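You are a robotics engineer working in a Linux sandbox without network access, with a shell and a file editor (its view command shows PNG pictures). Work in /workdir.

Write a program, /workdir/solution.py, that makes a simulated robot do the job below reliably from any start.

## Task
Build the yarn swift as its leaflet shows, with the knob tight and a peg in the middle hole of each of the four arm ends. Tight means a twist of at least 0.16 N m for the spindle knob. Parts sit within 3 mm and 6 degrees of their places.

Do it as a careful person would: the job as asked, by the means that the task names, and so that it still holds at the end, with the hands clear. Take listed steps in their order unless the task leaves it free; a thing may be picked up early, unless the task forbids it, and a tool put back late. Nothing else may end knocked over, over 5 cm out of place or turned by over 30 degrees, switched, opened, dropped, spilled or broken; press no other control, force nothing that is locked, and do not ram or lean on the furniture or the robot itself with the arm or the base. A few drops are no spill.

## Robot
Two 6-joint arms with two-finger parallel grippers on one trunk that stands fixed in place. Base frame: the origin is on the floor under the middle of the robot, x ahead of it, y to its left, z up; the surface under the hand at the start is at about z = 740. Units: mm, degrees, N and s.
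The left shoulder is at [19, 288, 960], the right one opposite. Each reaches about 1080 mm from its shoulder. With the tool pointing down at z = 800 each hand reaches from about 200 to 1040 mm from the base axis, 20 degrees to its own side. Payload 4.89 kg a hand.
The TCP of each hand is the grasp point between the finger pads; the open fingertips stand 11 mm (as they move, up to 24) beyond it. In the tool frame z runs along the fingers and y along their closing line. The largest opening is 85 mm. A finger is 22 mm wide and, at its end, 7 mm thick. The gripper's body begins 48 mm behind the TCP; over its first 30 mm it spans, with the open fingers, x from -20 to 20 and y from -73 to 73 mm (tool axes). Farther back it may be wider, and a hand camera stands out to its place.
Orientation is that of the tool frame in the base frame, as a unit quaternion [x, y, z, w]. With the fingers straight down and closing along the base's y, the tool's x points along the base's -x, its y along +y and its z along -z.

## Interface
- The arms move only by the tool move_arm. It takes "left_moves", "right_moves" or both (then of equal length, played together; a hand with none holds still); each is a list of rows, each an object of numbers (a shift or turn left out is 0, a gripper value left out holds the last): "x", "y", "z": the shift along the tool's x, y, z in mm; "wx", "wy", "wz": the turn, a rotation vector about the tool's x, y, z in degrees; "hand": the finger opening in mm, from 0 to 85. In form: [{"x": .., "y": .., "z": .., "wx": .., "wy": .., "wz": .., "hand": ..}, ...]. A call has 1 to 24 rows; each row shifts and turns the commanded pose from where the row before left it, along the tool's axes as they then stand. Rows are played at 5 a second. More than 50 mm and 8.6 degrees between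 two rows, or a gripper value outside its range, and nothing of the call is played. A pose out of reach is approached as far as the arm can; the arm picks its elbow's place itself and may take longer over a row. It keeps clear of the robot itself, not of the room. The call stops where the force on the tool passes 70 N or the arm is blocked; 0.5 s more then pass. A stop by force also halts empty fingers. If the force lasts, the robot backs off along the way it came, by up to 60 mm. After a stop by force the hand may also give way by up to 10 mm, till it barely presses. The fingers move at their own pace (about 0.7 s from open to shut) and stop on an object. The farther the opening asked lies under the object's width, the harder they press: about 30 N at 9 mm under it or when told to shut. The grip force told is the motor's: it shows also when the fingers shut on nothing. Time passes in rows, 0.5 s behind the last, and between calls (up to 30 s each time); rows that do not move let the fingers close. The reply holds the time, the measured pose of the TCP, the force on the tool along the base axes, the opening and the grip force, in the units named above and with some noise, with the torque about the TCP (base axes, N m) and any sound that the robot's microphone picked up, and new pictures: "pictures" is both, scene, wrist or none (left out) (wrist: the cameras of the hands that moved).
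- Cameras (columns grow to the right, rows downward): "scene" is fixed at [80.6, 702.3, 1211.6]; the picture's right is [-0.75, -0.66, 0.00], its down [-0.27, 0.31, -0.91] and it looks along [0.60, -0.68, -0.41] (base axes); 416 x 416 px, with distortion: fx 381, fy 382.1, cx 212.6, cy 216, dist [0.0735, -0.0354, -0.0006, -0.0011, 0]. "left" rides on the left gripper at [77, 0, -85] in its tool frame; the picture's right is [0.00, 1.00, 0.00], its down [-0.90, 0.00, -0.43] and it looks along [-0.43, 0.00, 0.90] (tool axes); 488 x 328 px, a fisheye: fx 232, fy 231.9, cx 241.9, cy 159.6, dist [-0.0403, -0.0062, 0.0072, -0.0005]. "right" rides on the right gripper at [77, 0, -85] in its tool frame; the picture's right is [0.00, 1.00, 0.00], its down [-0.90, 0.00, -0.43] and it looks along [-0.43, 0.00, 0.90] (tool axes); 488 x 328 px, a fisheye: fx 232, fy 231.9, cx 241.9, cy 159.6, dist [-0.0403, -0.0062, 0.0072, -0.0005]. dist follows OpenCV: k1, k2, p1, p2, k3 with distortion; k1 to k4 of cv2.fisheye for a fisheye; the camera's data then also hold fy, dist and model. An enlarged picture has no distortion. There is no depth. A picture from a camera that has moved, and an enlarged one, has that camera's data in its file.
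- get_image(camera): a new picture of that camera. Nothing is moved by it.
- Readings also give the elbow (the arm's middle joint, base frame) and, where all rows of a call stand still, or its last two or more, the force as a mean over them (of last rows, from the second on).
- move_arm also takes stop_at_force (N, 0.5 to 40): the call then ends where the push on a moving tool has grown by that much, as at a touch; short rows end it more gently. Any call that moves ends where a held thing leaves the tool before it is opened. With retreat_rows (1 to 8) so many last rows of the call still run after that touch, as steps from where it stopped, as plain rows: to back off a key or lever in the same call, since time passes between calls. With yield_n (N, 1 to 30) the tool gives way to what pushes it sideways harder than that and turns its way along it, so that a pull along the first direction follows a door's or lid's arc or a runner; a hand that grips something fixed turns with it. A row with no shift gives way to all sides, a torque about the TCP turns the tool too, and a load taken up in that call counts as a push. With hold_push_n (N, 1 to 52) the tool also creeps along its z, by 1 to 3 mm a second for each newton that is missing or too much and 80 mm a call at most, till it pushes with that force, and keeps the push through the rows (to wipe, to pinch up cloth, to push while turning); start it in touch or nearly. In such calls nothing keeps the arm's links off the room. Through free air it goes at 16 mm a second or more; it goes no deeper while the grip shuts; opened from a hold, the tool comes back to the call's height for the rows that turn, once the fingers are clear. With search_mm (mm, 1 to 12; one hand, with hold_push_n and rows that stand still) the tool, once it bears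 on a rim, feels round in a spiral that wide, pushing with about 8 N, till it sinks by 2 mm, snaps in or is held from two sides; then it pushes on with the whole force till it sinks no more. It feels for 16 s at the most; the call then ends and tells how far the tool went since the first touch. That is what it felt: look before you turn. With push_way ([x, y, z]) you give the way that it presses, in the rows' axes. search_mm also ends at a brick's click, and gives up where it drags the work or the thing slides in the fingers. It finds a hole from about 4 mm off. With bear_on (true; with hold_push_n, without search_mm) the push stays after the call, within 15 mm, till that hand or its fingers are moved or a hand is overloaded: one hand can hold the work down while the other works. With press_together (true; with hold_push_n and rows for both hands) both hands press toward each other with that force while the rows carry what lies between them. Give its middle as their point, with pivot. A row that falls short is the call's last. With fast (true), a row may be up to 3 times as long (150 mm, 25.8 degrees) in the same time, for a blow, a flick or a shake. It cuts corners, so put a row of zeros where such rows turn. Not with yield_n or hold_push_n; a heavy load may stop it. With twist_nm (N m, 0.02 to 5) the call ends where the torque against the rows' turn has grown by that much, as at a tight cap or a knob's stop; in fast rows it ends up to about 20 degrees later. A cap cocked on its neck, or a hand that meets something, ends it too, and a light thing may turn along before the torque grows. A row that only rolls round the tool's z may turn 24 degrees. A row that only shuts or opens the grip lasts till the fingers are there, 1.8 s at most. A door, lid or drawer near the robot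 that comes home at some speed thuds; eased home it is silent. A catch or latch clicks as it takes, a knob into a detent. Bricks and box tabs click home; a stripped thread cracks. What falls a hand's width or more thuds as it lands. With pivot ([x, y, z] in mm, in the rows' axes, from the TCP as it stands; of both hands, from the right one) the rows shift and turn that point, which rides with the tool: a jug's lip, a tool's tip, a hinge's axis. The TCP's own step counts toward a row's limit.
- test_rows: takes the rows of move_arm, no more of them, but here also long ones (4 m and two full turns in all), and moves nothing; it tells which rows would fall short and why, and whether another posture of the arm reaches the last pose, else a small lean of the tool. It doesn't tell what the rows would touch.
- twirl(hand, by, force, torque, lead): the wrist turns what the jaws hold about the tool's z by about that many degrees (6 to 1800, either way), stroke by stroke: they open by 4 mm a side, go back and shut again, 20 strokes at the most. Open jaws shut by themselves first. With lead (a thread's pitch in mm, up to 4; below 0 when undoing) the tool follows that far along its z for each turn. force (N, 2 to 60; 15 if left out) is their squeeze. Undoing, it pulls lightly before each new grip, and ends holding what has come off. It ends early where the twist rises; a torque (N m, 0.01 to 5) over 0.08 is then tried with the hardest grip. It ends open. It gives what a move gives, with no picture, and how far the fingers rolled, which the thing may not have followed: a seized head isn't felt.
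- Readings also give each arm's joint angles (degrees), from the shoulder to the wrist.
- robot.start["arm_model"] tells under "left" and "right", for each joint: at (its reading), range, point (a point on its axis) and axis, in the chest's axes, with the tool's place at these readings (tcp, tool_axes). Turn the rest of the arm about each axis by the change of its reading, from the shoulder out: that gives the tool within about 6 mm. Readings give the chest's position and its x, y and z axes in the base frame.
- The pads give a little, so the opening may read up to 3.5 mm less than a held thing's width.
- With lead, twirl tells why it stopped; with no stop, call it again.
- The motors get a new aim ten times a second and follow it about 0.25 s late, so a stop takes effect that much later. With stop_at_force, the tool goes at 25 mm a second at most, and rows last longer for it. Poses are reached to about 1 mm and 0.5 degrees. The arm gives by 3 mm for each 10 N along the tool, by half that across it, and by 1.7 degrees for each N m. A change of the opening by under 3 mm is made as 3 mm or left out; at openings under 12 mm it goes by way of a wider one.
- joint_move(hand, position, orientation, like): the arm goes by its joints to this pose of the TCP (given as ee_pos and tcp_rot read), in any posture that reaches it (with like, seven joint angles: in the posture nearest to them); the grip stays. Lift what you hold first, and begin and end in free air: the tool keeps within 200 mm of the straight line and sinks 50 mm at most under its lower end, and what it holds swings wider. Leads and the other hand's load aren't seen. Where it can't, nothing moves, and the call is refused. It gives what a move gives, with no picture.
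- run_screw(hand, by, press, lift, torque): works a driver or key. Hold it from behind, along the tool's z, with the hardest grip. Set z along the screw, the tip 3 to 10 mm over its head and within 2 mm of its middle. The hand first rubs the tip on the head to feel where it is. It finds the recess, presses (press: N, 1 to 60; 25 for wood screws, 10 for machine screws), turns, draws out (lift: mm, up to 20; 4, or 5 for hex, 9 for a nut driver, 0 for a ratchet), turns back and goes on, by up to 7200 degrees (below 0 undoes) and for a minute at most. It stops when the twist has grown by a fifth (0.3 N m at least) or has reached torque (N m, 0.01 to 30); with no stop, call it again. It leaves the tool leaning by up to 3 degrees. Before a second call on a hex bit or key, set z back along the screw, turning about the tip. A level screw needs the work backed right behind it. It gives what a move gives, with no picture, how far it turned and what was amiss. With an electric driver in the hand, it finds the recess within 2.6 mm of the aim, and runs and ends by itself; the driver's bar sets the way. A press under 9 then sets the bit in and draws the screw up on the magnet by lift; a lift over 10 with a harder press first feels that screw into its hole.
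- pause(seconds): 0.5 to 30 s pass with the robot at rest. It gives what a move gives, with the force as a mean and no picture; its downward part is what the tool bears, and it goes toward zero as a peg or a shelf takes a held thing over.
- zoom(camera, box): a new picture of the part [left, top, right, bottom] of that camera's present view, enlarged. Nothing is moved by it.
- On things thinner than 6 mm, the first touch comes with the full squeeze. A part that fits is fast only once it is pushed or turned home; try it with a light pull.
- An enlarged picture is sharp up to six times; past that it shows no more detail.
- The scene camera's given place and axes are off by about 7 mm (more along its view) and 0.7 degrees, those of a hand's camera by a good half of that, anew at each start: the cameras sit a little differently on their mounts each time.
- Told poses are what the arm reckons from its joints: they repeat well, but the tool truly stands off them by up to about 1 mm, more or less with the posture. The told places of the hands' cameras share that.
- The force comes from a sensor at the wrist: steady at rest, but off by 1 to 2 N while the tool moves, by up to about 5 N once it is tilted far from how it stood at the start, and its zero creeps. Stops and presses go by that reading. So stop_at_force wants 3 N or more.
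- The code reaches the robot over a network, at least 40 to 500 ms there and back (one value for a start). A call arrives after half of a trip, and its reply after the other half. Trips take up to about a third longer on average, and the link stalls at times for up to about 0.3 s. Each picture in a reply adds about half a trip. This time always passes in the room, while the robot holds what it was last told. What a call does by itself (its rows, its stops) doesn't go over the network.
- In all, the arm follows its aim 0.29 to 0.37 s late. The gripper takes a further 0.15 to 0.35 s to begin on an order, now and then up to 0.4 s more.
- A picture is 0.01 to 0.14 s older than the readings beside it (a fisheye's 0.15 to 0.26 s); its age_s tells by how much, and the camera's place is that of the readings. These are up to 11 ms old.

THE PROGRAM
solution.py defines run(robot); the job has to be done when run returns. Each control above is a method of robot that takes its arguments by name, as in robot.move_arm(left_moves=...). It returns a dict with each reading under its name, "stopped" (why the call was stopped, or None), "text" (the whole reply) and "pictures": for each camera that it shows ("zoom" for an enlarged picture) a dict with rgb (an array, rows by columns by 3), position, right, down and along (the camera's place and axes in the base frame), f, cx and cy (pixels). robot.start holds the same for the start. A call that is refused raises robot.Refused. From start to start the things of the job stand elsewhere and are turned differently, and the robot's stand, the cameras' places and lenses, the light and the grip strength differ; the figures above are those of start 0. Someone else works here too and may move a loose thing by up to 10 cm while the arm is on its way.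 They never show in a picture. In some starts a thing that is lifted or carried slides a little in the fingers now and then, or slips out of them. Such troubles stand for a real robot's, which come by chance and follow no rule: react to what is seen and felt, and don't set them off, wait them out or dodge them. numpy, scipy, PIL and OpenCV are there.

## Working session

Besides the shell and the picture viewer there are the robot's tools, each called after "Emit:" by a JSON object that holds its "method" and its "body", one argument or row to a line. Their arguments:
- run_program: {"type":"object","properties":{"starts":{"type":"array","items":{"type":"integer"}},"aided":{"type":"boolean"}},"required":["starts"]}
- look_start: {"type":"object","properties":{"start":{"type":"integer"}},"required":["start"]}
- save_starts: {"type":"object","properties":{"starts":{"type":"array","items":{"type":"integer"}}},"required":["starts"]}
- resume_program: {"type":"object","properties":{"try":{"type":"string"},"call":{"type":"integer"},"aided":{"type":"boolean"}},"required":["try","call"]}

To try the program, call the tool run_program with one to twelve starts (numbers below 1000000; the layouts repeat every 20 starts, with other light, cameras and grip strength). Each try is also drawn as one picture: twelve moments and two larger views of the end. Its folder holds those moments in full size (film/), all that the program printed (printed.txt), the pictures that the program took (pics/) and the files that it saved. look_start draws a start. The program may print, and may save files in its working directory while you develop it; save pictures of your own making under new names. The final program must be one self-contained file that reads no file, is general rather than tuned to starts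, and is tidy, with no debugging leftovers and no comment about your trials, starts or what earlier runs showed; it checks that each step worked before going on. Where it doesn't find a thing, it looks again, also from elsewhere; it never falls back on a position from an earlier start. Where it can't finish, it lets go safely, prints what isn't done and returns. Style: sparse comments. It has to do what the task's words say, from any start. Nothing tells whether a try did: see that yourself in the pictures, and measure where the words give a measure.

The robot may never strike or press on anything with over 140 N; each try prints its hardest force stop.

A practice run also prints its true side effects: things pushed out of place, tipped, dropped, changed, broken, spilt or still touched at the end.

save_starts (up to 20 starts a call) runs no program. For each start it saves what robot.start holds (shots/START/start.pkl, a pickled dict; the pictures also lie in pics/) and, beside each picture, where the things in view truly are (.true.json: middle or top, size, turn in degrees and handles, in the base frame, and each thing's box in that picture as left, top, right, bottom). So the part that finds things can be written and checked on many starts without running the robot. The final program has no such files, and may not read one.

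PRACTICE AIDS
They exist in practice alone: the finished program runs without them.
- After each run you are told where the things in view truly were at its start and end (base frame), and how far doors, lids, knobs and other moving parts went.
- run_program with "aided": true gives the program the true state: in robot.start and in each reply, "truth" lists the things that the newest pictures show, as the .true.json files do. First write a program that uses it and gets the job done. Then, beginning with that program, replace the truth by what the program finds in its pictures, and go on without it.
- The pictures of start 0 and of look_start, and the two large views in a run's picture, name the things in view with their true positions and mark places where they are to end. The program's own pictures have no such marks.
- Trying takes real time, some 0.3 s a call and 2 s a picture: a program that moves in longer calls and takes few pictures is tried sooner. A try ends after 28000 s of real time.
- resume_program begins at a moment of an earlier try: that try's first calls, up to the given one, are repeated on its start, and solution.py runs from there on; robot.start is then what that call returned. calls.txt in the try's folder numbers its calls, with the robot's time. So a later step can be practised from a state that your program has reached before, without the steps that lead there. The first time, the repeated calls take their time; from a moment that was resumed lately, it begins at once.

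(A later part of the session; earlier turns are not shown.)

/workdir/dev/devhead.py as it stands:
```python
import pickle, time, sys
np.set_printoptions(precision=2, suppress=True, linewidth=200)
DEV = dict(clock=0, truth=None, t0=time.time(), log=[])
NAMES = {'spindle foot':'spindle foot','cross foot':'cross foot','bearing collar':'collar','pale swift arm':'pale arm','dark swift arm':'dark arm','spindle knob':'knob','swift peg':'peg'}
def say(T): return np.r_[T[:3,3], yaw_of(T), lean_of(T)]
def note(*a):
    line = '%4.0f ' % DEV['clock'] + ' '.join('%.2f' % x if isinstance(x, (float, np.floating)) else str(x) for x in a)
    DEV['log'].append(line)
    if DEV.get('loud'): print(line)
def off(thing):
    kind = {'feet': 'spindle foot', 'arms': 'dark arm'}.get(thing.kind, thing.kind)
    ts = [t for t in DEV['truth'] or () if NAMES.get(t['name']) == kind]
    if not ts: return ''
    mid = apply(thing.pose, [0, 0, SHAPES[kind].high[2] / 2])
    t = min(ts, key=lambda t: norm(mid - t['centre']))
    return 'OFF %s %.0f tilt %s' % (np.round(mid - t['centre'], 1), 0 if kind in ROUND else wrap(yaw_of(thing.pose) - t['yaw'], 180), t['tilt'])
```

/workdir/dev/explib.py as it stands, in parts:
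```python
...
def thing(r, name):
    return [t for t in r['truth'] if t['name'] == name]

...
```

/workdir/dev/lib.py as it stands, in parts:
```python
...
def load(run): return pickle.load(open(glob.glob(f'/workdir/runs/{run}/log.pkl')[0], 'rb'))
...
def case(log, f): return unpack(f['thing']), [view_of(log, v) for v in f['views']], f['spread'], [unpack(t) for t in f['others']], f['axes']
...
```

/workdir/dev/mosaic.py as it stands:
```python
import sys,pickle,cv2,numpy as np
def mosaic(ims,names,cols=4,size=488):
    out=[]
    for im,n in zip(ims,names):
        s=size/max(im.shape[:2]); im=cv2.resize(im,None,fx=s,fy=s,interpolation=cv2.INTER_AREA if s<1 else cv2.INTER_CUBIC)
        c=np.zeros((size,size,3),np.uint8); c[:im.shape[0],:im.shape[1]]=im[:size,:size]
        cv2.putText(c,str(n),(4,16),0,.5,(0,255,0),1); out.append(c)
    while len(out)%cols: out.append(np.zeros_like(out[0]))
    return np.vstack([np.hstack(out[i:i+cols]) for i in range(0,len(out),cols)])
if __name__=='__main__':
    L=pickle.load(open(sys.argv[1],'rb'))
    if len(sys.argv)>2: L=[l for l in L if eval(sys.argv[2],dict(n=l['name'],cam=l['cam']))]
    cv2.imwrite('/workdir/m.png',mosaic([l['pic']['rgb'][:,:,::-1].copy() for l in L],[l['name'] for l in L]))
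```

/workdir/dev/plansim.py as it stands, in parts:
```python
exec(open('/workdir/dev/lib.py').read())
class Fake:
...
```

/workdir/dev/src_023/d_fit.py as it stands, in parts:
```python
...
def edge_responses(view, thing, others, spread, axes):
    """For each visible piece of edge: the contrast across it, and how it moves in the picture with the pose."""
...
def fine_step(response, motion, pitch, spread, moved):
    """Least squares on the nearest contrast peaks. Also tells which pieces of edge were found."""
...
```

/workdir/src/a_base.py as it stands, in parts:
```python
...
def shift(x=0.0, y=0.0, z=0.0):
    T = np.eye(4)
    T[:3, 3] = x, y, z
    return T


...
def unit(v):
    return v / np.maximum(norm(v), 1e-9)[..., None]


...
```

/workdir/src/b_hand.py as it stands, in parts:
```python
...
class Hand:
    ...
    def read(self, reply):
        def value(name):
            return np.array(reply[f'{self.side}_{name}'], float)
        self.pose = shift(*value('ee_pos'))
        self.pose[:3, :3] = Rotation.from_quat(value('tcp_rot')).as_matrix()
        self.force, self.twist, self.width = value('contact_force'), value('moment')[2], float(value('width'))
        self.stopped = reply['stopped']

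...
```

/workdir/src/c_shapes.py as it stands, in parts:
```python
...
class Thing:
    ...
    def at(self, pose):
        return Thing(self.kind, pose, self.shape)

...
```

View /workdir/runs/025_start1/film.png

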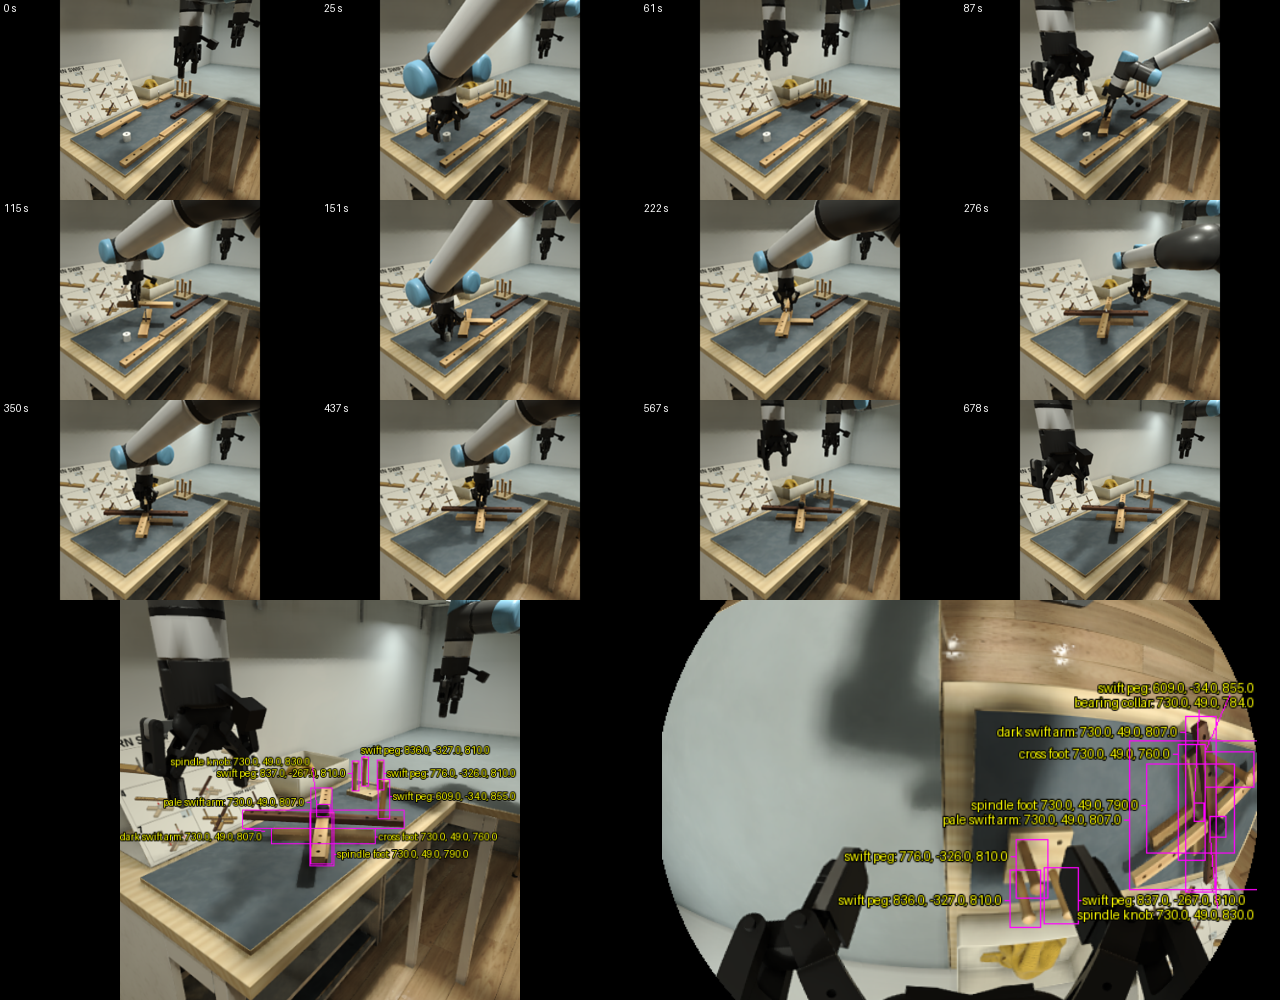

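```bash
cd /workdir && cat runs/025_start0/notes.txt | cut -c1-200 | grep -v "stand peg" | sed -n '5,90p'; cat shots/0/pics/*scene.true.json | head -50 | cut -c1-600
```

```text
  52 mount [-0.47 -3.98 -0.08  0.09  0.08  0.23  1.06  3.05 -0.37] 18 0.23
  59 spot stand right [ 723.5  -243.19  751.      1.37    0.  ] 0.88 False 
  59 spot spindle foot left [677.43 272.81 751.    91.7    0.  ] 0.50 0.22 OFF [-108.6  269.8   -0. ] 12 tilt 0
  59 spot spindle foot right [787.25   2.3  751.    80.68   0.  ] 0.74 0.61 OFF [ 1.2 -0.7 -0. ] 1 tilt 0
  59 spot cross foot left [677.46 272.79 751.    91.71   0.  ] 0.77 0.22 OFF [ 0.5 -0.2 -0. ] -0 tilt 0
  59 spot collar left [597.59 313.17 751.     1.     0.  ] 1.00 False OFF [ 0.6 -0.8  0. ] 0 tilt 0
  59 spot pale arm left [525.83 247.21 751.    91.29   0.  ] 0.99 False OFF [-0.2 -0.8 -0. ] 0 tilt 0
  59 spot dark arm right [ 596.3  -136.37  751.     91.41    0.  ] 0.95 False OFF [ 1.3 -1.4 -0. ] 0 tilt 0
  59 spot knob right [668.6  -95.34 751.     1.     0.  ] 0.96 False OFF [ 1.6 -0.3  0. ] 0 tilt 0
  59 site [  5. -10.   0. 125.   0.] 28.68
  59 -- pick dark arm call 48
  72 see dark arm [-0.53 -0.28  0.   -0.18  0.  ] 0.91 OFF [ 1.  -0.8  0. ] 0 tilt 0
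  75 see dark arm [ 0.   -0.09  0.    0.02  0.  ] 0.88 OFF [ 0.9 -0.8  0. ] 0 tilt 0
  80 gripped dark arm left 30.10 [-0.8 -0.3  1.6]
  83 load dark arm [-0.03  0.27  0.5  -0.03  0.11] 0.72 OFF [ 0.9 -0.3 -0.1] 0 tilt 0
  87 put dark arm [ 0.55 -0.34  0.45  0.21  0.08] [0.5 0.2 1.2]
  90 see dark arm [ 0.25 -0.09 -0.    0.01  0.  ] 0.91 OFF [ 0.7 -0.6 -0. ] 0 tilt 0
  90 -- pick spindle foot call 68
 100 see spindle foot [-1.27 -0.59  0.   -0.08  0.  ] 0.79 OFF [0.9 0.6 0. ] 1 tilt 0
 103 see spindle foot [-0.22 -0.03  0.   -0.02  0.  ] 0.79 OFF [0.9 0.9 0. ] 1 tilt 0
 108 gripped spindle foot right 8.10 [0.4 0.  0.6]
 112 load spindle foot [-0.11  0.73  0.5   0.01  1.15] 0.78 OFF [-0.   1.3 -0. ] -0 tilt 0
 116 put spindle foot [-0.44  0.44  0.3  -0.09  0.28] [0.5 0.  1.2]
 119 see spindle foot [ 0.4  -0.11 -0.    0.16  0.  ] 0.77 OFF [ 1.3  1.2 -0. ] 0 tilt 0
 119 -- pick cross foot call 88
 126 see cross foot [ 0.56 -0.47 -0.   -0.03  0.  ] 0.98 OFF [ 0.9  0.4 -0. ] -0 tilt 0
 129 see cross foot [-0.    0.12 -0.   -0.04  0.  ] 1.00 OFF [ 0.8  0.4 -0. ] -0 tilt 0
 133 gripped cross foot left 40.00 [0.4 0.2 2. ]
 135 TROUBLE the cross foot slipped out of the fingers
 135 -- recover  call 98
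 145 spot spindle foot right [669.24  45.31 751.   126.09   0.  ] 0.77 0.89 OFF [ 1.2 -0.7 -0. ] 0 tilt 0
 145 spot cross foot left [678.77 273.64 751.    91.13   0.  ] 0.83 0.17 OFF [ 0.8 -0.4  0. ] 0 tilt 0
 145 spot collar left [597.91 313.7  751.     1.     0.  ] 0.98 False OFF [ 0.9 -0.3  0. ] 0 tilt 0
 145 spot pale arm left [525.98 247.62 751.    91.3    0.  ] 0.99 False OFF [-0.  -0.4 -0. ] 0 tilt 0
 145 spot dark arm right [ 512.11 -187.22  751.     91.34    0.  ] 0.95 False OFF [ 1.1 -1.2 -0. ] 0 tilt 0
 145 spot knob right [668.43 -95.45 751.     1.     0.  ] 0.96 False OFF [ 1.4 -0.5  0. ] 0 tilt 0
 145 -- pick cross foot call 113
 156 see cross foot [ 0.19 -0.01  0.   -0.04  0.  ] 1.00 OFF [ 0.8 -0.2  0. ] 0 tilt 0
 159 see cross foot [ 0.07 -0.11 -0.    0.04  0.  ] 1.00 OFF [ 0.9 -0.1 -0. ] 0 tilt 0
 163 gripped cross foot left 40.00 [-0.2  0.   1.3]
 164 -- stack  call 124
 167 see spindle foot [-0.42  0.18  0.02 -0.2   0.  ] 0.71 OFF [ 1.1 -0.2  0. ] -0 tilt 0
 167 load cross foot [-0.13 -0.11 -0.07  0.08  0.54] 0.88 OFF [ 0.7 -0.1  0.9] 0 tilt 0
 170 arrive [-0.33  0.01  0.05] [-0.08 -0.   -0.08]
 170 -- lower  call 131
 174 lower cross foot 55.05 [0.3 0.4 0. ] True
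 199 felt -0.72 [-2.6  0.   3.7]
 200 lower cross foot -0.82 [ 1.  -0.6  0.1] True
 203 see cross foot [0.03 0.22 3.73 0.88 0.  ] 0.24 OFF [-1.  -6.1  3.7] 2 tilt 0
 203 TROUBLE the cross foot is not where it should be
 203 -- recover  call 138
 212 spot spindle foot right [670.06  50.94 751.   125.12   0.  ] 0.71 0.89 OFF [ 1.1 -1.1  0. ] 0 tilt 0
 212 spot cross foot left [522.55 178.7  751.    91.31   0.  ] 0.54 0.17 OFF [-147.5  126.7    0. ] 56 tilt 0
 212 spot cross foot left [764.6  119.91 751.    36.5    0.  ] 0.27 0.06 OFF [94.6 67.9 -0. ] 1 tilt 0
 212 spot collar left [597.78 313.52 751.     1.     0.  ] 1.00 False OFF [ 0.8 -0.5  0. ] 0 tilt 0
 212 spot pale arm left [525.84 247.44 751.    91.3    0.  ] 0.98 False OFF [-0.2 -0.6  0. ] 0 tilt 0
 212 spot dark arm right [ 511.89 -186.9   751.     91.34    0.  ] 0.96 False OFF [ 0.9 -0.9 -0. ] 0 tilt 0
 212 spot knob right [668.4 -95.1 751.    1.    0. ] 0.92 False OFF [ 1.4 -0.1  0. ] 0 tilt 0
 219 spot cross foot left [773.8  123.12 751.    34.88   0.  ] 0.44 0.17 OFF [103.8  71.1   0. ] -0 tilt 0
 219 spot cross foot left [849.36  63.23 751.    90.67   0.  ] 0.24 0.50 OFF [179.4  11.2   0. ] 56 tilt 0
 224 spot cross foot right [ 660.94 -364.29  751.      1.24    0.  ] 0.49 0.11 OFF [  -9.1 -416.3    0. ] -34 tilt 0
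 224 spot cross foot right [ 707.6  -363.36  751.      1.24    0.  ] 0.47 0.00 OFF [  37.6 -415.4   -0. ] -34 tilt 0
 231 spot cross foot left [760.68 113.3  751.    34.77   0.  ] 0.37 0.00 OFF [90.7 61.3  0. ] -0 tilt 0
 231 spot cross foot right [ 649.04 -215.05  751.      2.39    0.  ] 0.17 0.11 OFF [ -21.  -267.1    0. ] -33 tilt 0
 231 TROUBLE not found: cross foot
 231 -- recover  call 179
 236 spot spindle foot right [670.31  50.87 751.   125.11   0.  ] 0.69 0.89 OFF [ 1.3 -1.1 -0. ] 0 tilt 0
 236 spot cross foot left [522.41 178.97 751.    91.3    0.  ] 0.55 0.17 OFF [-147.6  127.     0. ] 56 tilt 0
 236 spot collar left [597.49 313.52 751.     1.     0.  ] 1.00 False OFF [ 0.5 -0.5  0. ] 0 tilt 0
 236 spot pale arm left [831.42 292.42 751.    91.27   0.  ] 0.23 False OFF [305.4  44.4  -0. ] 0 tilt 0
 236 spot pale arm right [ 855.96 -184.33  751.     91.5     0.  ] 0.25 False OFF [ 330.  -432.3    0. ] 0 tilt 0
 236 spot dark arm right [ 512.17 -186.9   751.     91.35    0.  ] 0.95 False OFF [ 1.2 -0.9 -0. ] 0 tilt 0
 236 spot knob right [668.57 -95.15 751.     1.     0.  ] 0.96 False OFF [ 1.6 -0.1  0. ] 0 tilt 0
 243 spot pale arm left [845.04 236.01 751.    91.28   0.  ] 0.21 False OFF [319. -12.   0.] 0 tilt 0
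 243 spot pale arm right [ 640.17 -168.5   751.    113.3     0.  ] 0.14 False OFF [ 114.2 -416.5    0. ] 22 tilt 0
 248 spot pale arm left [845.47 202.44 751.    91.29   0.  ] 0.31 False OFF [319.5 -45.6   0. ] 0 tilt 0
 248 spot pale arm left [723.62  92.25 751.    38.46   0.  ] 0.22 False OFF [ 197.6 -155.7    0. ] -53 tilt 0
 255 spot pale arm left [845.47 228.73 751.    91.37   0.  ] 0.22 False OFF [319.5 -19.3  -0. ] 0 tilt 0
 255 spot pale arm left [584.88 193.33 751.   116.42   0.  ] 0.17 False OFF [ 58.9 -54.7   0. ] 25 tilt 0
 255 TROUBLE not found: pale arm
 255 -- recover  call 211
 260 spot spindle foot right [670.4   51.11 751.   125.13   0.  ] 0.73 0.94 OFF [ 1.4 -0.9  0. ] 0 tilt 0
 260 spot cross foot left [522.32 178.34 751.    91.3    0.  ] 0.54 0.11 OFF [-147.7  126.3    0. ] 56 tilt 0
 260 spot cross foot left [518.93 326.41 751.    91.33   0.  ] 0.54 0.11 OFF [-151.1  274.4    0. ] 56 tilt 0
 260 spot collar left [597.56 313.3  751.     1.     0.  ] 1.00 False OFF [ 0.6 -0.7  0. ] 0 tilt 0
 260 spot pale arm left [525.61 247.19 751.    91.3    0.  ] 0.98 False OFF [-0.4 -0.8  0. ] 0 tilt 0
{"time_s": 0.0, "things": [{"name": "spindle foot", "centre": [786.0, 3.0, 790.0], "size": [260.0, 40.0, 78.0], "yaw": 80.0, "tilt": 0, "foot_top_z": [751.0, 829.0], "box": [153, 189, 234, 230]}, {"name": "cross foot", "centre": [677.0, 273.0, 760.0], "size": [260.0, 40.0, 18.0], "yaw": 92.0, "tilt": 0, "foot_top_z": [751.0, 769.0], "box": [89, 236, 192, 299]}, {"name": "bearing collar", "centre": [597.0, 314.0, 766.0], "size": [32.0, 32.0, 30.0], "yaw": 39.0, "tilt": 0, "foot_top_z": [751.0, 781.0], "box": [147, 273, 163, 294]}, {"name": "pale swift arm", "centre": [526.0, 248.0, 759.0], "siz
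```

```bash
cd /workdir && timeout 500 python3 dev/plansim.py 2>&1 | cut -c1-170
```

```text
0 site [ 20. -10.  45.] 1.2s PARK dark:l spin:l cros:l coll:l pale:r dark:l knob:r p2 p3 p1 spin180 p0 0.2s 
1 site [ -5.   0. 120.] 1.1s PARK dark:r spin:r cros:l coll:l pale:l dark:r knob:r p1 p2 p0 spin180 p3 0.3s 
2 site [ 20. 100.  30.] 1.2s spin:l cros:l coll:l pale:l dark:l knob:l p2 p3 p0 p1 0.3s 
3 site [  0.   0. 125.] 1.5s PARK dark:l spin:r cros:l coll:l pale:l dark:r knob:r p1 p2 p0 p3 0.3s 
4 site [ -5. -30. 125.] 1.3s PARK dark:l spin:l cros:l coll:l pale:l dark:l knob:r p1 p2 p0 spin180 p3 0.2s 
5 site [  0. -50. 120.] 1.1s PARK dark:l spin:l cros:l coll:l pale:l dark:r knob:r p1 p2 p3 p0 0.4s 
6 site [-30.  90. 110.] 1.3s PARK pale:l spin:l cros:l coll:l pale:r dark:l knob:r p1 p2 p0 spin180 p3 0.4s travel right 9.11 1
7 site [ 40. 100. 135.] 1.0s spin:l cros:l coll:l pale:l dark:l knob:l p1 p0 p2 spin180 p3 0.2s 
8 site [ 40. 130. 135.] 0.9s spin:l cros:l coll:l pale:l dark:l knob:l p1 p0 p2 spin180 p3 0.3s 
9 site [-10.   0. 120.] 1.1s PARK dark:l spin:l cros:l coll:l pale:l dark:l knob:l p1 p2 p0 spin180 p3 0.3s 
10 site [ 10. 100. 120.] 1.8s spin:r cros:l coll:l pale:l dark:r knob:r p1 p2 p0 spin180 p3 0.3s 
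11 site [  0. -70. 125.] 1.5s PARK dark:l spin:l cros:l coll:l pale:l dark:r knob:r p1 p2 p0 spin180 p3 0.2s 
12 site [ 15. 120. 125.] 1.3s spin:l cros:l coll:l pale:l dark:l knob:l p1 p2 p0 spin180 p3 0.3s 
13 site [ -0.   0. 125.] 1.5s PARK dark:l spin:l cros:l coll:l pale:l dark:r knob:r p3 p1 p2 p0 0.3s 
14 site [-10. -40. 120.] 2.0s PARK dark:l spin:l cros:l coll:l pale:l dark:l knob:r p1 p2 p0 spin180 p3 0.2s 
15 site [  0.  10. 125.] 1.2s PARK dark:l spin:l cros:l coll:l pale:l dark:l knob:l p1 p2 p0 spin180 p3 0.3s 
16 site [ 20. 100.  30.] 1.1s spin:l cros:l coll:l pale:l dark:l knob:r p2 p3 p1 spin180 p0 0.3s 
17 site [ 20. 140. 130.] 1.1s spin:r cros:l coll:l pale:l dark:l knob:r p1 p2 p0 spin180 p3 0.2s 
18 site [  0.   0. 125.] 1.2s PARK dark:r spin:l cros:l coll:l pale:l dark:r knob:r p1 p2 p0 spin180 p3 0.2s 
19 site [ -0. 100.  90.] 1.4s spin:l cros:l coll:l pale:l dark:r knob:r p1 p2 spin180 p3 p0 0.2s 
```

```bash
cd /workdir && cat > /tmp/dirshare.py <<'EOF'
exec(open('/workdir/dev/lib.py').read())
from scipy.linalg import eigh
def stats(thing, views, others):
    parts = [edge_responses(v, thing, others, np.zeros(6), shift(*thing.place)) for v in views]
    r, m, p = (np.concatenate(x) for x in zip(*parts))
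    if len(r) < 7: return None
    _, ok = fine_step(r, m, p, np.zeros(6), np.zeros(6))
    n = unit(m[:, :2])
    A, B = n[ok].T @ n[ok], n.T @ n
    return ok.mean(), eigh(A + 1e-9*np.eye(2), B + np.eye(2), eigvals_only=True)[0], np.linalg.eigvalsh(A)[0], np.linalg.eigvalsh(B)[0]
rows = []
for run in sys.argv[1:]:
    log = load(run)
    for f in log['fits']:
        t, vs, sp, o, ax = case(log, f)
        if t.kind in ('hole', 'spindle', 'stand') or not f['truth'] or vs[0].rgb.shape[0] != 488 or f['clock'] < 55: continue
        if t.kind == 'feet' and sp[0] == 3: continue
        if f['clock'] > 580: break
        out = t.at(f['out']); DEV['truth'] = f['truth']
        s = stats(out, vs, o)
        if s: print(run, '%4.0f %-13s' % (f['clock'], t.kind), np.array(s), off(out), sp)
EOF
timeout 500 python3 /tmp/dirshare.py 025_start0 025_start13 025_start1 025_start8 > /tmp/ds.txt; wc -l /tmp/ds.txt; awk '{print}' /tmp/ds.txt | grep -v peg | cut -c1-130 | awk 'NR<=130'
```

```text
492 /tmp/ds.txt
025_start0   59 spindle foot  [ 0.49  0.35 12.99 35.98] OFF [-108.6  269.8   -0. ] 12 tilt 0 (4, 4, 0, 0, 0, 1.5)
025_start0   59 spindle foot  [ 0.7   0.6  17.25 25.21] OFF [ 1.2 -0.7 -0. ] 1 tilt 0 (4, 4, 0, 0, 0, 1.5)
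025_start0   59 cross foot    [ 0.77  0.71 12.   12.  ] OFF [ 0.5 -0.2 -0. ] -0 tilt 0 (4, 4, 0, 0, 0, 1.5)
025_start0   59 collar        [ 0.98  0.93 21.4  21.47] OFF [ 0.6 -0.8  0. ] 0 tilt 0 (4, 4, 0, 0, 0, 1.5)
025_start0   59 pale arm      [ 0.99  0.95 52.   54.  ] OFF [-0.2 -0.8 -0. ] 0 tilt 0 (4, 4, 0, 0, 0, 1.5)
025_start0   59 dark arm      [ 0.91  0.89 44.   46.  ] OFF [ 1.3 -1.4 -0. ] 0 tilt 0 (4, 4, 0, 0, 0, 1.5)
025_start0   59 knob          [ 0.96  0.84  9.83 10.55] OFF [ 1.6 -0.3  0. ] 0 tilt 0 (4, 4, 0, 0, 0, 1.5)
025_start0   72 dark arm      [ 0.91  0.82 29.55 34.86] OFF [ 1.  -0.8  0. ] 0 tilt 0 (8, 8, 0, 0, 0, 2.6666666666666665)
025_start0   75 dark arm      [ 0.86  0.75 21.18 27.14] OFF [ 0.9 -0.8  0. ] 0 tilt 0 (3, 3, 0, 0, 0, 1.0)
025_start0   83 dark arm      [ 0.72  0.61 11.68 18.01] OFF [ 0.9 -0.3 -0.1] 0 tilt 0 (0, 0.7, 5, 0.7, 5, 0.7)
025_start0   90 dark arm      [ 0.89  0.82 26.94 32.  ] OFF [ 0.7 -0.6 -0. ] 0 tilt 0 (6, 6, 0, 0, 0, 2)
025_start0  100 spindle foot  [ 0.77  0.75 44.15 56.25] OFF [0.9 0.6 0. ] 1 tilt 0 (8, 8, 0, 0, 0, 2.6666666666666665)
025_start0  103 spindle foot  [ 0.78  0.74 43.3  56.55] OFF [0.9 0.9 0. ] 1 tilt 0 (3, 3, 0, 0, 0, 1.0)
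025_start0  112 spindle foot  [ 0.78  0.68 34.1  48.01] OFF [-0.   1.3 -0. ] -0 tilt 0 (0, 0.7, 5, 0.7, 5, 0.7)
025_start0  119 spindle foot  [ 0.75  0.73 42.68 56.72] OFF [ 1.3  1.2 -0. ] 0 tilt 0 (6, 6, 0, 0, 0, 2)
025_start0  126 cross foot    [ 0.98  0.93 14.9  15.  ] OFF [ 0.9  0.4 -0. ] -0 tilt 0 (8, 8, 0, 0, 0, 2.6666666666666665)
025_start0  129 cross foot    [ 1.    0.94 15.   15.  ] OFF [ 0.8  0.4 -0. ] -0 tilt 0 (3, 3, 0, 0, 0, 1.0)
025_start0  145 spindle foot  [ 0.76  0.68 20.67 28.68] OFF [ 1.2 -0.7 -0. ] 0 tilt 0 (4, 4, 0, 0, 0, 1.5)
025_start0  145 cross foot    [ 0.81  0.76 12.   12.  ] OFF [ 0.8 -0.4  0. ] 0 tilt 0 (4, 4, 0, 0, 0, 1.5)
025_start0  145 collar        [ 0.98  0.93 21.32 21.38] OFF [ 0.9 -0.3  0. ] 0 tilt 0 (4, 4, 0, 0, 0, 1.5)
025_start0  145 pale arm      [ 0.98  0.93 51.   54.  ] OFF [-0.  -0.4 -0. ] 0 tilt 0 (4, 4, 0, 0, 0, 1.5)
025_start0  145 dark arm      [ 0.95  0.92 45.91 46.  ] OFF [ 1.1 -1.2 -0. ] 0 tilt 0 (4, 4, 0, 0, 0, 1.5)
025_start0  145 knob          [ 0.96  0.85 10.05 10.48] OFF [ 1.4 -0.5  0. ] 0 tilt 0 (4, 4, 0, 0, 0, 1.5)
025_start0  156 cross foot    [ 1.    0.94 15.   15.  ] OFF [ 0.8 -0.2  0. ] 0 tilt 0 (8, 8, 0, 0, 0, 2.6666666666666665)
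025_start0  159 cross foot    [ 1.    0.94 15.   15.  ] OFF [ 0.9 -0.1 -0. ] 0 tilt 0 (3, 3, 0, 0, 0, 1.0)
025_start0  167 spindle foot  [0.71 0.65 6.   6.  ] OFF [ 1.1 -0.2  0. ] -0 tilt 0 (6, 6, 0.5, 0, 0, 4)
025_start0  167 cross foot    [ 0.84  0.78 14.31 15.02] OFF [ 0.7 -0.1  0.9] 0 tilt 0 (0, 0.7, 5, 0.7, 5, 0.7)
025_start0  203 cross foot    [0.2  0.14 3.87 9.18] OFF [-1.  -6.1  3.7] 2 tilt 0 (0.7, 0.7, 12, 0, 0, 3)
025_start0  212 spindle foot  [ 0.65  0.56 16.28 28.12] OFF [ 1.1 -1.1  0. ] 0 tilt 0 (4, 4, 0, 0, 0, 1.5)
025_start0  212 cross foot    [ 0.54  0.23  3.   12.  ] OFF [-147.5  126.7    0. ] 56 tilt 0 (4, 4, 0, 0, 0, 1.5)
025_start0  212 cross foot    [ 0.22  0.08  1.   11.  ] OFF [94.6 67.9 -0. ] 1 tilt 0 (4, 4, 0, 0, 0, 1.5)
025_start0  212 collar        [ 0.98  0.93 21.32 21.38] OFF [ 0.8 -0.5  0. ] 0 tilt 0 (4, 4, 0, 0, 0, 1.5)
025_start0  212 pale arm      [ 0.98  0.91 50.   54.  ] OFF [-0.2 -0.6  0. ] 0 tilt 0 (4, 4, 0, 0, 0, 1.5)
025_start0  212 dark arm      [ 0.96  0.93 46.   46.  ] OFF [ 0.9 -0.9 -0. ] 0 tilt 0 (4, 4, 0, 0, 0, 1.5)
025_start0  212 knob          [ 0.92  0.77  9.22 10.48] OFF [ 1.4 -0.1  0. ] 0 tilt 0 (4, 4, 0, 0, 0, 1.5)
025_start0  219 cross foot    [0.43 0.21 1.86 8.  ] OFF [103.8  71.1   0. ] -0 tilt 0 (4, 4, 0, 0, 0, 1.5)
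025_start0  219 cross foot    [ 0.26  0.09  1.46 15.  ] OFF [179.4  11.2   0. ] 56 tilt 0 (4, 4, 0, 0, 0, 1.5)
025_start0  224 cross foot    [ 0.48  0.38  5.   12.  ] OFF [  -9.1 -416.3    0. ] -34 tilt 0 (4, 4, 0, 0, 0, 1.5)
025_start0  224 cross foot    [ 0.49  0.28  4.54 15.  ] OFF [  37.6 -415.4   -0. ] -34 tilt 0 (4, 4, 0, 0, 0, 1.5)
025_start0  231 cross foot    [ 0.37  0.08  1.09 12.  ] OFF [90.7 61.3  0. ] -0 tilt 0 (4, 4, 0, 0, 0, 1.5)
025_start0  231 cross foot    [ 0.21  0.2   2.86 12.  ] OFF [ -21.  -267.1    0. ] -33 tilt 0 (4, 4, 0, 0, 0, 1.5)
025_start0  236 spindle foot  [ 0.63  0.58 16.95 28.13] OFF [ 1.3 -1.1 -0. ] 0 tilt 0 (4, 4, 0, 0, 0, 1.5)
025_start0  236 cross foot    [ 0.54  0.23  3.   12.  ] OFF [-147.6  127.     0. ] 56 tilt 0 (4, 4, 0, 0, 0, 1.5)
025_start0  236 collar        [ 1.    0.96 21.39 21.39] OFF [ 0.5 -0.5  0. ] 0 tilt 0 (4, 4, 0, 0, 0, 1.5)
025_start0  236 pale arm      [ 0.23  0.14  7.8  54.  ] OFF [305.4  44.4  -0. ] 0 tilt 0 (4, 4, 0, 0, 0, 1.5)
025_start0  236 pale arm      [ 0.25  0.18  9.35 52.  ] OFF [ 330.  -432.3    0. ] 0 tilt 0 (4, 4, 0, 0, 0, 1.5)
025_start0  236 dark arm      [ 0.95  0.92 45.91 46.  ] OFF [ 1.2 -0.9 -0. ] 0 tilt 0 (4, 4, 0, 0, 0, 1.5)
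025_start0  236 knob          [ 1.    0.91 10.48 10.48] OFF [ 1.6 -0.1  0. ] 0 tilt 0 (4, 4, 0, 0, 0, 1.5)
025_start0  243 pale arm      [ 0.23  0.09  4.89 54.  ] OFF [319. -12.   0.] 0 tilt 0 (4, 4, 0, 0, 0, 1.5)
025_start0  243 pale arm      [ 0.18  0.16  7.59 43.09] OFF [ 114.2 -416.5    0. ] 22 tilt 0 (4, 4, 0, 0, 0, 1.5)
025_start0  248 pale arm      [ 0.28  0.08  4.26 52.  ] OFF [319.5 -45.6   0. ] 0 tilt 0 (4, 4, 0, 0, 0, 1.5)
025_start0  248 pale arm      [ 0.25  0.22  3.   11.95] OFF [ 197.6 -155.7    0. ] -53 tilt 0 (4, 4, 0, 0, 0, 1.5)
025_start0  255 pale arm      [ 0.23  0.15  7.76 52.  ] OFF [319.5 -19.3  -0. ] 0 tilt 0 (4, 4, 0, 0, 0, 1.5)
025_start0  255 pale arm      [ 0.19  0.13  5.02 36.03] OFF [ 58.9 -54.7   0. ] 25 tilt 0 (4, 4, 0, 0, 0, 1.5)
025_start0  260 spindle foot  [ 0.66  0.61 19.61 28.11] OFF [ 1.4 -0.9  0. ] 0 tilt 0 (4, 4, 0, 0, 0, 1.5)
025_start0  260 cross foot    [ 0.54  0.23  3.   12.  ] OFF [-147.7  126.3    0. ] 56 tilt 0 (4, 4, 0, 0, 0, 1.5)
025_start0  260 cross foot    [ 0.55  0.23  3.04 12.  ] OFF [-151.1  274.4    0. ] 56 tilt 0 (4, 4, 0, 0, 0, 1.5)
025_start0  260 collar        [ 1.    0.96 21.39 21.39] OFF [ 0.6 -0.7  0. ] 0 tilt 0 (4, 4, 0, 0, 0, 1.5)
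025_start0  260 pale arm      [ 0.98  0.91 50.   54.  ] OFF [-0.4 -0.8  0. ] 0 tilt 0 (4, 4, 0, 0, 0, 1.5)
025_start0  260 dark arm      [ 0.95  0.92 46.   46.  ] OFF [ 1.2 -0.8 -0. ] 0 tilt 0 (4, 4, 0, 0, 0, 1.5)
025_start0  260 knob          [ 0.92  0.84  9.79 10.48] OFF [ 1.7 -0.   0. ] 0 tilt 0 (4, 4, 0, 0, 0, 1.5)
025_start0  267 cross foot    [ 0.34  0.    0.   11.  ] OFF [96.7 65.9  0. ] -0 tilt 0 (4, 4, 0, 0, 0, 1.5)
025_start0  267 cross foot    [ 0.33  0.16  2.54 15.  ] OFF [179.3   8.8   0. ] 56 tilt 0 (4, 4, 0, 0, 0, 1.5)
025_start0  272 cross foot    [ 0.46  0.18  2.86 15.  ] OFF [  54.4 -414.9   -0. ] -34 tilt 0 (4, 4, 0, 0, 0, 1.5)
025_start0  272 cross foot    [ 0.42  0.23  3.   12.  ] OFF [  -9.1 -416.2    0. ] -34 tilt 0 (4, 4, 0, 0, 0, 1.5)
025_start0  279 cross foot    [ 0.33  0.08  1.   11.  ] OFF [94.9 64.7 -0. ] -0 tilt 0 (4, 4, 0, 0, 0, 1.5)
025_start0  279 cross foot    [ 0.26  0.08  1.09 13.  ] OFF [178.1   4.3   0. ] 56 tilt 0 (4, 4, 0, 0, 0, 1.5)
025_start0  284 spindle foot  [ 0.61  0.53 15.49 28.07] OFF [ 1.1 -1.2  0. ] 0 tilt 0 (4, 4, 0, 0, 0, 1.5)
025_start0  284 cross foot    [ 0.54  0.23  3.   12.  ] OFF [-147.6  126.9    0. ] 56 tilt 0 (4, 4, 0, 0, 0, 1.5)
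025_start0  284 cross foot    [0.41 0.38 3.82 9.  ] OFF [102.9  71.2   0. ] 0 tilt 0 (4, 4, 0, 0, 0, 1.5)
025_start0  284 collar        [ 1.    0.96 21.39 21.39] OFF [ 0.5 -0.4  0. ] 0 tilt 0 (4, 4, 0, 0, 0, 1.5)
025_start0  284 pale arm      [ 0.98  0.91 50.   54.  ] OFF [-0.4 -0.4 -0. ] 0 tilt 0 (4, 4, 0, 0, 0, 1.5)
025_start0  284 dark arm      [ 0.95  0.92 45.91 46.  ] OFF [ 0.9 -0.9 -0. ] 0 tilt 0 (4, 4, 0, 0, 0, 1.5)
025_start0  284 knob          [ 1.    0.91 10.48 10.48] OFF [ 1.4 -0.2  0. ] 0 tilt 0 (4, 4, 0, 0, 0, 1.5)
025_start0  291 cross foot    [0.49 0.4  4.2  9.  ] OFF [110.1  75.6   0. ] -0 tilt 0 (4, 4, 0, 0, 0, 1.5)
025_start0  291 cross foot    [ 0.28  0.24  5.42 13.  ] OFF [ -79.  -418.5    0. ] -52 tilt 0 (4, 4, 0, 0, 0, 1.5)
025_start0  296 cross foot    [ 0.31  0.    0.   13.  ] OFF [165.4 228.6   0. ] 56 tilt 0 (4, 4, 0, 0, 0, 1.5)
025_start0  296 cross foot    [ 0.49  0.22  3.54 15.  ] OFF [  37.1 -415.3   -0. ] -34 tilt 0 (4, 4, 0, 0, 0, 1.5)
025_start0  303 cross foot    [ 0.34  0.    0.04 11.  ] OFF [96.  65.3 -0. ] -0 tilt 0 (4, 4, 0, 0, 0, 1.5)
025_start0  303 cross foot    [ 0.29  0.16  2.09 12.  ] OFF [ -11.9 -264.7    0. ] -34 tilt 0 (4, 4, 0, 0, 0, 1.5)
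025_start0  308 spindle foot  [ 0.63  0.55 16.11 28.07] OFF [ 1.1 -1.2  0. ] 0 tilt 0 (4, 4, 0, 0, 0, 1.5)
025_start0  308 cross foot    [ 0.54  0.23  3.   12.  ] OFF [-147.8  126.6    0. ] 56 tilt 0 (4, 4, 0, 0, 0, 1.5)
025_start0  308 cross foot    [ 0.54  0.23  3.   12.  ] OFF [-151.   274.6    0. ] 56 tilt 0 (4, 4, 0, 0, 0, 1.5)
025_start0  308 collar        [ 0.98  0.93 21.33 21.39] OFF [ 0.6 -0.6  0. ] 0 tilt 0 (4, 4, 0, 0, 0, 1.5)
025_start0  308 pale arm      [ 0.97  0.87 48.   54.  ] OFF [-0.4 -0.7  0. ] 0 tilt 0 (4, 4, 0, 0, 0, 1.5)
025_start0  308 dark arm      [ 0.95  0.92 45.81 46.  ] OFF [ 1. -1. -0.] 0 tilt 0 (4, 4, 0, 0, 0, 1.5)
025_start0  308 knob          [ 0.88  0.77  9.04 10.48] OFF [ 1.4 -0.3  0. ] 0 tilt 0 (4, 4, 0, 0, 0, 1.5)
025_start0  315 cross foot    [0.44 0.32 3.26 9.  ] OFF [110.3  75.9   0. ] 0 tilt 0 (4, 4, 0, 0, 0, 1.5)
025_start0  315 cross foot    [ 0.26  0.2   2.59 11.  ] OFF [ -28.  -268.7    0. ] -31 tilt 0 (4, 4, 0, 0, 0, 1.5)
025_start0  320 cross foot    [ 0.49  0.41  5.41 12.  ] OFF [  -8.8 -416.3   -0. ] -34 tilt 0 (4, 4, 0, 0, 0, 1.5)
025_start0  320 cross foot    [ 0.4  0.   0.  15. ] OFF [  72.2 -414.5    0. ] -34 tilt 0 (4, 4, 0, 0, 0, 1.5)
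025_start0  327 cross foot    [ 0.32  0.08  1.   12.  ] OFF [87.8 59.6  0. ] -0 tilt 0 (4, 4, 0, 0, 0, 1.5)
025_start0  327 cross foot    [ 0.3   0.08  1.09 12.  ] OFF [172.2  -3.2   0. ] 56 tilt 0 (4, 4, 0, 0, 0, 1.5)
025_start0  333 spindle foot  [ 0.65  0.57 16.73 28.07] OFF [ 1.2 -1.1  0. ] 0 tilt 0 (4, 4, 0, 0, 0, 1.5)
025_start0  333 cross foot    [ 0.35  0.08  1.   12.  ] OFF [90.1 62.   0. ] 0 tilt 0 (4, 4, 0, 0, 0, 1.5)
025_start0  333 cross foot    [ 0.54  0.23  3.   12.  ] OFF [-147.6  126.8   -0. ] 56 tilt 0 (4, 4, 0, 0, 0, 1.5)
025_start0  333 collar        [ 0.98  0.93 21.33 21.39] OFF [ 0.6 -0.6  0. ] 0 tilt 0 (4, 4, 0, 0, 0, 1.5)
025_start0  333 pale arm      [ 0.98  0.91 50.   54.  ] OFF [-0.2 -0.6  0. ] 0 tilt 0 (4, 4, 0, 0, 0, 1.5)
025_start0  333 dark arm      [ 0.94  0.91 46.   46.  ] OFF [ 1.1 -0.9 -0. ] 0 tilt 0 (4, 4, 0, 0, 0, 1.5)
025_start0  333 knob          [ 0.92  0.77  9.23 10.48] OFF [ 1.5 -0.1  0. ] 0 tilt 0 (4, 4, 0, 0, 0, 1.5)
025_start0  340 cross foot    [0.44 0.21 1.86 8.  ] OFF [103.5  71.4   0. ] -0 tilt 0 (4, 4, 0, 0, 0, 1.5)
025_start0  340 cross foot    [ 0.3   0.28  3.45 11.  ] OFF [ -28.2 -266.2    0. ] -34 tilt 0 (4, 4, 0, 0, 0, 1.5)
025_start0  346 cross foot    [ 0.45  0.34  4.56 12.  ] OFF [  -9.  -416.4    0. ] -34 tilt 0 (4, 4, 0, 0, 0, 1.5)
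025_start0  346 cross foot    [ 0.46  0.09  1.49 15.  ] OFF [  55.8 -415.1    0. ] -34 tilt 0 (4, 4, 0, 0, 0, 1.5)
025_start0  353 cross foot    [ 0.38  0.12  1.5  11.  ] OFF [94.5 64.  -0. ] -0 tilt 0 (4, 4, 0, 0, 0, 1.5)
025_start0  353 cross foot    [ 0.24  0.21  4.39 12.  ] OFF [ -17.7 -265.3    0. ] -34 tilt 0 (4, 4, 0, 0, 0, 1.5)
025_start13   60 spindle foot  [ 0.87  0.68 22.   31.2 ] OFF [ 0.4 -0.  -0. ] -0 tilt 0 (4, 4, 0, 0, 0, 1.5)
025_start13   60 cross foot    [ 0.75  0.69 12.   12.  ] OFF [ 0.5  0.8 -0. ] -0 tilt 0 (4, 4, 0, 0, 0, 1.5)
025_start13   60 collar        [ 0.94  0.83 18.31 21.1 ] OFF [1.  0.4 0. ] 0 tilt 0 (4, 4, 0, 0, 0, 1.5)
025_start13   60 pale arm      [ 1.    0.98 54.   54.  ] OFF [ 0.8  0.6 -0. ] -0 tilt 0 (4, 4, 0, 0, 0, 1.5)
025_start13   60 dark arm      [ 0.95  0.92 45.   46.  ] OFF [-0.1  0.6 -0. ] -0 tilt 0 (4, 4, 0, 0, 0, 1.5)
025_start13   60 knob          [ 1.    0.91 10.68 10.68] OFF [-0.7  1.5 -0. ] 0 tilt 0 (4, 4, 0, 0, 0, 1.5)
025_start13   73 dark arm      [ 0.93  0.87 31.81 35.14] OFF [ 1.8  0.1 -0. ] -0 tilt 0 (8, 8, 0, 0, 0, 2.6666666666666665)
025_start13   76 dark arm      [ 0.91  0.81 18.02 21.  ] OFF [ 1.1  0.3 -0. ] -0 tilt 0 (3, 3, 0, 0, 0, 1.0)
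025_start13   84 dark arm      [ 0.78  0.57  7.5  12.  ] OFF [ 0.5  0.6 -0.2] 0 tilt 0 (0, 0.7, 5, 0.7, 5, 0.7)
025_start13   91 dark arm      [ 0.89  0.83 28.41 33.  ] OFF [ 0.5  0.  -0. ] -0 tilt 0 (6, 6, 0, 0, 0, 2)
025_start13   97 spindle foot  [ 0.87  0.79 34.94 42.29] OFF [0.5 0.5 0. ] -0 tilt 0 (8, 8, 0, 0, 0, 2.6666666666666665)
025_start13  100 spindle foot  [ 0.91  0.86 34.64 39.37] OFF [ 0.4  0.3 -0. ] -0 tilt 0 (3, 3, 0, 0, 0, 1.0)
025_start13  109 spindle foot  [ 0.76  0.61 21.04 30.11] OFF [0.5 0.8 0.1] -0 tilt 0 (0, 0.7, 5, 0.7, 5, 0.7)
025_start13  116 spindle foot  [ 0.78  0.74 32.71 40.35] OFF [0.6 0.6 0. ] 0 tilt 0 (6, 6, 0, 0, 0, 2)
025_start13  120 cross foot    [ 0.98  0.93 14.9  15.  ] OFF [ 0.  1. -0.] -0 tilt 0 (8, 8, 0, 0, 0, 2.6666666666666665)
025_start13  123 cross foot    [ 1.    0.94 15.   15.  ] OFF [-0.   0.8 -0. ] -0 tilt 0 (3, 3, 0, 0, 0, 1.0)
025_start13  132 spindle foot  [0.57 0.   0.   6.  ] OFF [-11.5  19.6  -0. ] 0 tilt 0 (6, 6, 0.5, 0, 0, 4)
025_start13  132 cross foot    [ 0.8   0.54  7.08 12.01] OFF [ 0.4 -0.1 -0.9] 0 tilt 1 (0, 0.7, 5, 0.7, 5, 0.7)
025_start13  164 spindle foot  [0.61 0.   0.   6.  ] OFF [-11.8  19.5  -0. ] -0 tilt 0 (6, 6, 0.5, 0, 0, 4)
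025_start13  164 cross foot    [ 0.88  0.76  9.88 12.01] OFF [ 0.6  0.9 -0.2] 0 tilt 1 (0, 0.7, 5, 0.7, 5, 0.7)
025_start13  198 spindle foot  [0.55 0.   0.   6.  ] OFF [-12.5  21.1  -0. ] 0 tilt 0 (6, 6, 0.5, 0, 0, 4)
025_start13  198 cross foot    [ 0.91  0.85 11.42 12.07] OFF [ 0.5  1.  -0.5] -1 tilt 1 (0, 0.7, 5, 0.7, 5, 0.7)
025_start13  238 spindle foot  [ 0.8   0.73 23.43 30.84] OFF [-0.3  0.9  0. ] -0 tilt 0 (4, 4, 0, 0, 0, 1.5)
025_start13  238 collar        [ 1.    0.95 21.1  21.1 ] OFF [0.8 0.3 0. ] 0 tilt 0 (4, 4, 0, 0, 0, 1.5)
```

```bash
cd /workdir && cat > /tmp/sum.py <<'EOF'
import re, numpy as np, collections
g = collections.defaultdict(list)
for l in open('/tmp/ds.txt'):
    m = re.match(r'(\S+)\s+(\d+) (.{13}) \[(.*?)\] OFF \[(.*?)\] (\S+) tilt \S+ (.*)', l)
    if not m: continue
    s = np.array(m[4].split(), float); o = np.array(m[5].split(), float)
    g[m[3].strip(), np.hypot(*o[:2]) < 3.2].append((s[0], s[1], m[1][4:], m[2]))
for k in sorted(g):
    v = sorted(g[k], key=lambda x: min(x[:2]))
    print(k, len(v), [x for x in (v[:4] if k[1] else v[-3:])])
EOF
python3 /tmp/sum.py
```

```text
('arms', np.True_) 12 [(np.float64(0.64), np.float64(0.49), 'start1', '567'), (np.float64(0.63), np.float64(0.6), 'start8', '553'), (np.float64(0.65), np.float64(0.63), 'start8', '473'), (np.float64(0.66), np.float64(0.63), 'start8', '513')]
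('collar', np.True_) 26 [(np.float64(0.7), np.float64(0.6), 'start8', '135'), (np.float64(0.88), np.float64(0.76), 'start13', '323'), (np.float64(0.92), np.float64(0.79), 'start13', '404'), (np.float64(0.92), np.float64(0.8), 'start13', '350')]
('cross foot', np.False_) 85 [(np.float64(0.49), np.float64(0.4), 'start0', '291'), (np.float64(0.49), np.float64(0.41), 'start0', '320'), (np.float64(0.45), np.float64(0.41), 'start13', '417')]
('cross foot', np.True_) 29 [(np.float64(0.44), np.float64(0.23), 'start13', '274'), (np.float64(0.53), np.float64(0.39), 'start13', '274'), (np.float64(0.8), np.float64(0.54), 'start13', '132'), (np.float64(0.75), np.float64(0.69), 'start13', '60')]
('dark arm', np.True_) 40 [(np.float64(0.49), np.float64(0.31), 'start8', '469'), (np.float64(0.56), np.float64(0.46), 'start1', '562'), (np.float64(0.78), np.float64(0.57), 'start13', '84'), (np.float64(0.65), np.float64(0.59), 'start1', '246')]
('feet', np.True_) 12 [(np.float64(0.58), np.float64(0.45), 'start8', '231'), (np.float64(0.52), np.float64(0.47), 'start1', '246'), (np.float64(0.55), np.float64(0.5), 'start8', '193'), (np.float64(0.62), np.float64(0.52), 'start8', '222')]
('knob', np.True_) 28 [(np.float64(0.69), np.float64(0.49), 'start8', '222'), (np.float64(0.77), np.float64(0.62), 'start1', '303'), (np.float64(0.88), np.float64(0.74), 'start1', '270'), (np.float64(0.88), np.float64(0.75), 'start1', '279')]
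('pale arm', np.False_) 16 [(np.float64(0.25), np.float64(0.22), 'start0', '248'), (np.float64(0.29), np.float64(0.22), 'start13', '364'), (np.float64(0.37), np.float64(0.34), 'start13', '364')]
('pale arm', np.True_) 26 [(np.float64(0.72), np.float64(0.69), 'start1', '227'), (np.float64(0.72), np.float64(0.71), 'start13', '238'), (np.float64(0.9), np.float64(0.74), 'start1', '184'), (np.float64(0.87), np.float64(0.74), 'start8', '155')]
('peg', np.False_) 23 [(np.float64(0.09), np.float64(0.08), 'start8', '562'), (np.float64(0.11), np.float64(0.09), 'start8', '568'), (np.float64(0.27), np.float64(0.19), 'start1', '578')]
('peg', np.True_) 152 [(np.float64(0.53), np.float64(0.4), 'start0', '260'), (np.float64(0.51), np.float64(0.4), 'start0', '333'), (np.float64(0.73), np.float64(0.47), 'start0', '308'), (np.float64(0.56), np.float64(0.48), 'start0', '236')]
('spindle foot', np.False_) 5 [(np.float64(0.55), np.float64(0.0), 'start13', '198'), (np.float64(0.64), np.float64(0.27), 'start1', '61'), (np.float64(0.49), np.float64(0.35), 'start0', '59')]
('spindle foot', np.True_) 38 [(np.float64(0.61), np.float64(0.53), 'start0', '284'), (np.float64(0.63), np.float64(0.55), 'start0', '308'), (np.float64(0.65), np.float64(0.56), 'start0', '212'), (np.float64(0.65), np.float64(0.57), 'start0', '333')]
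```

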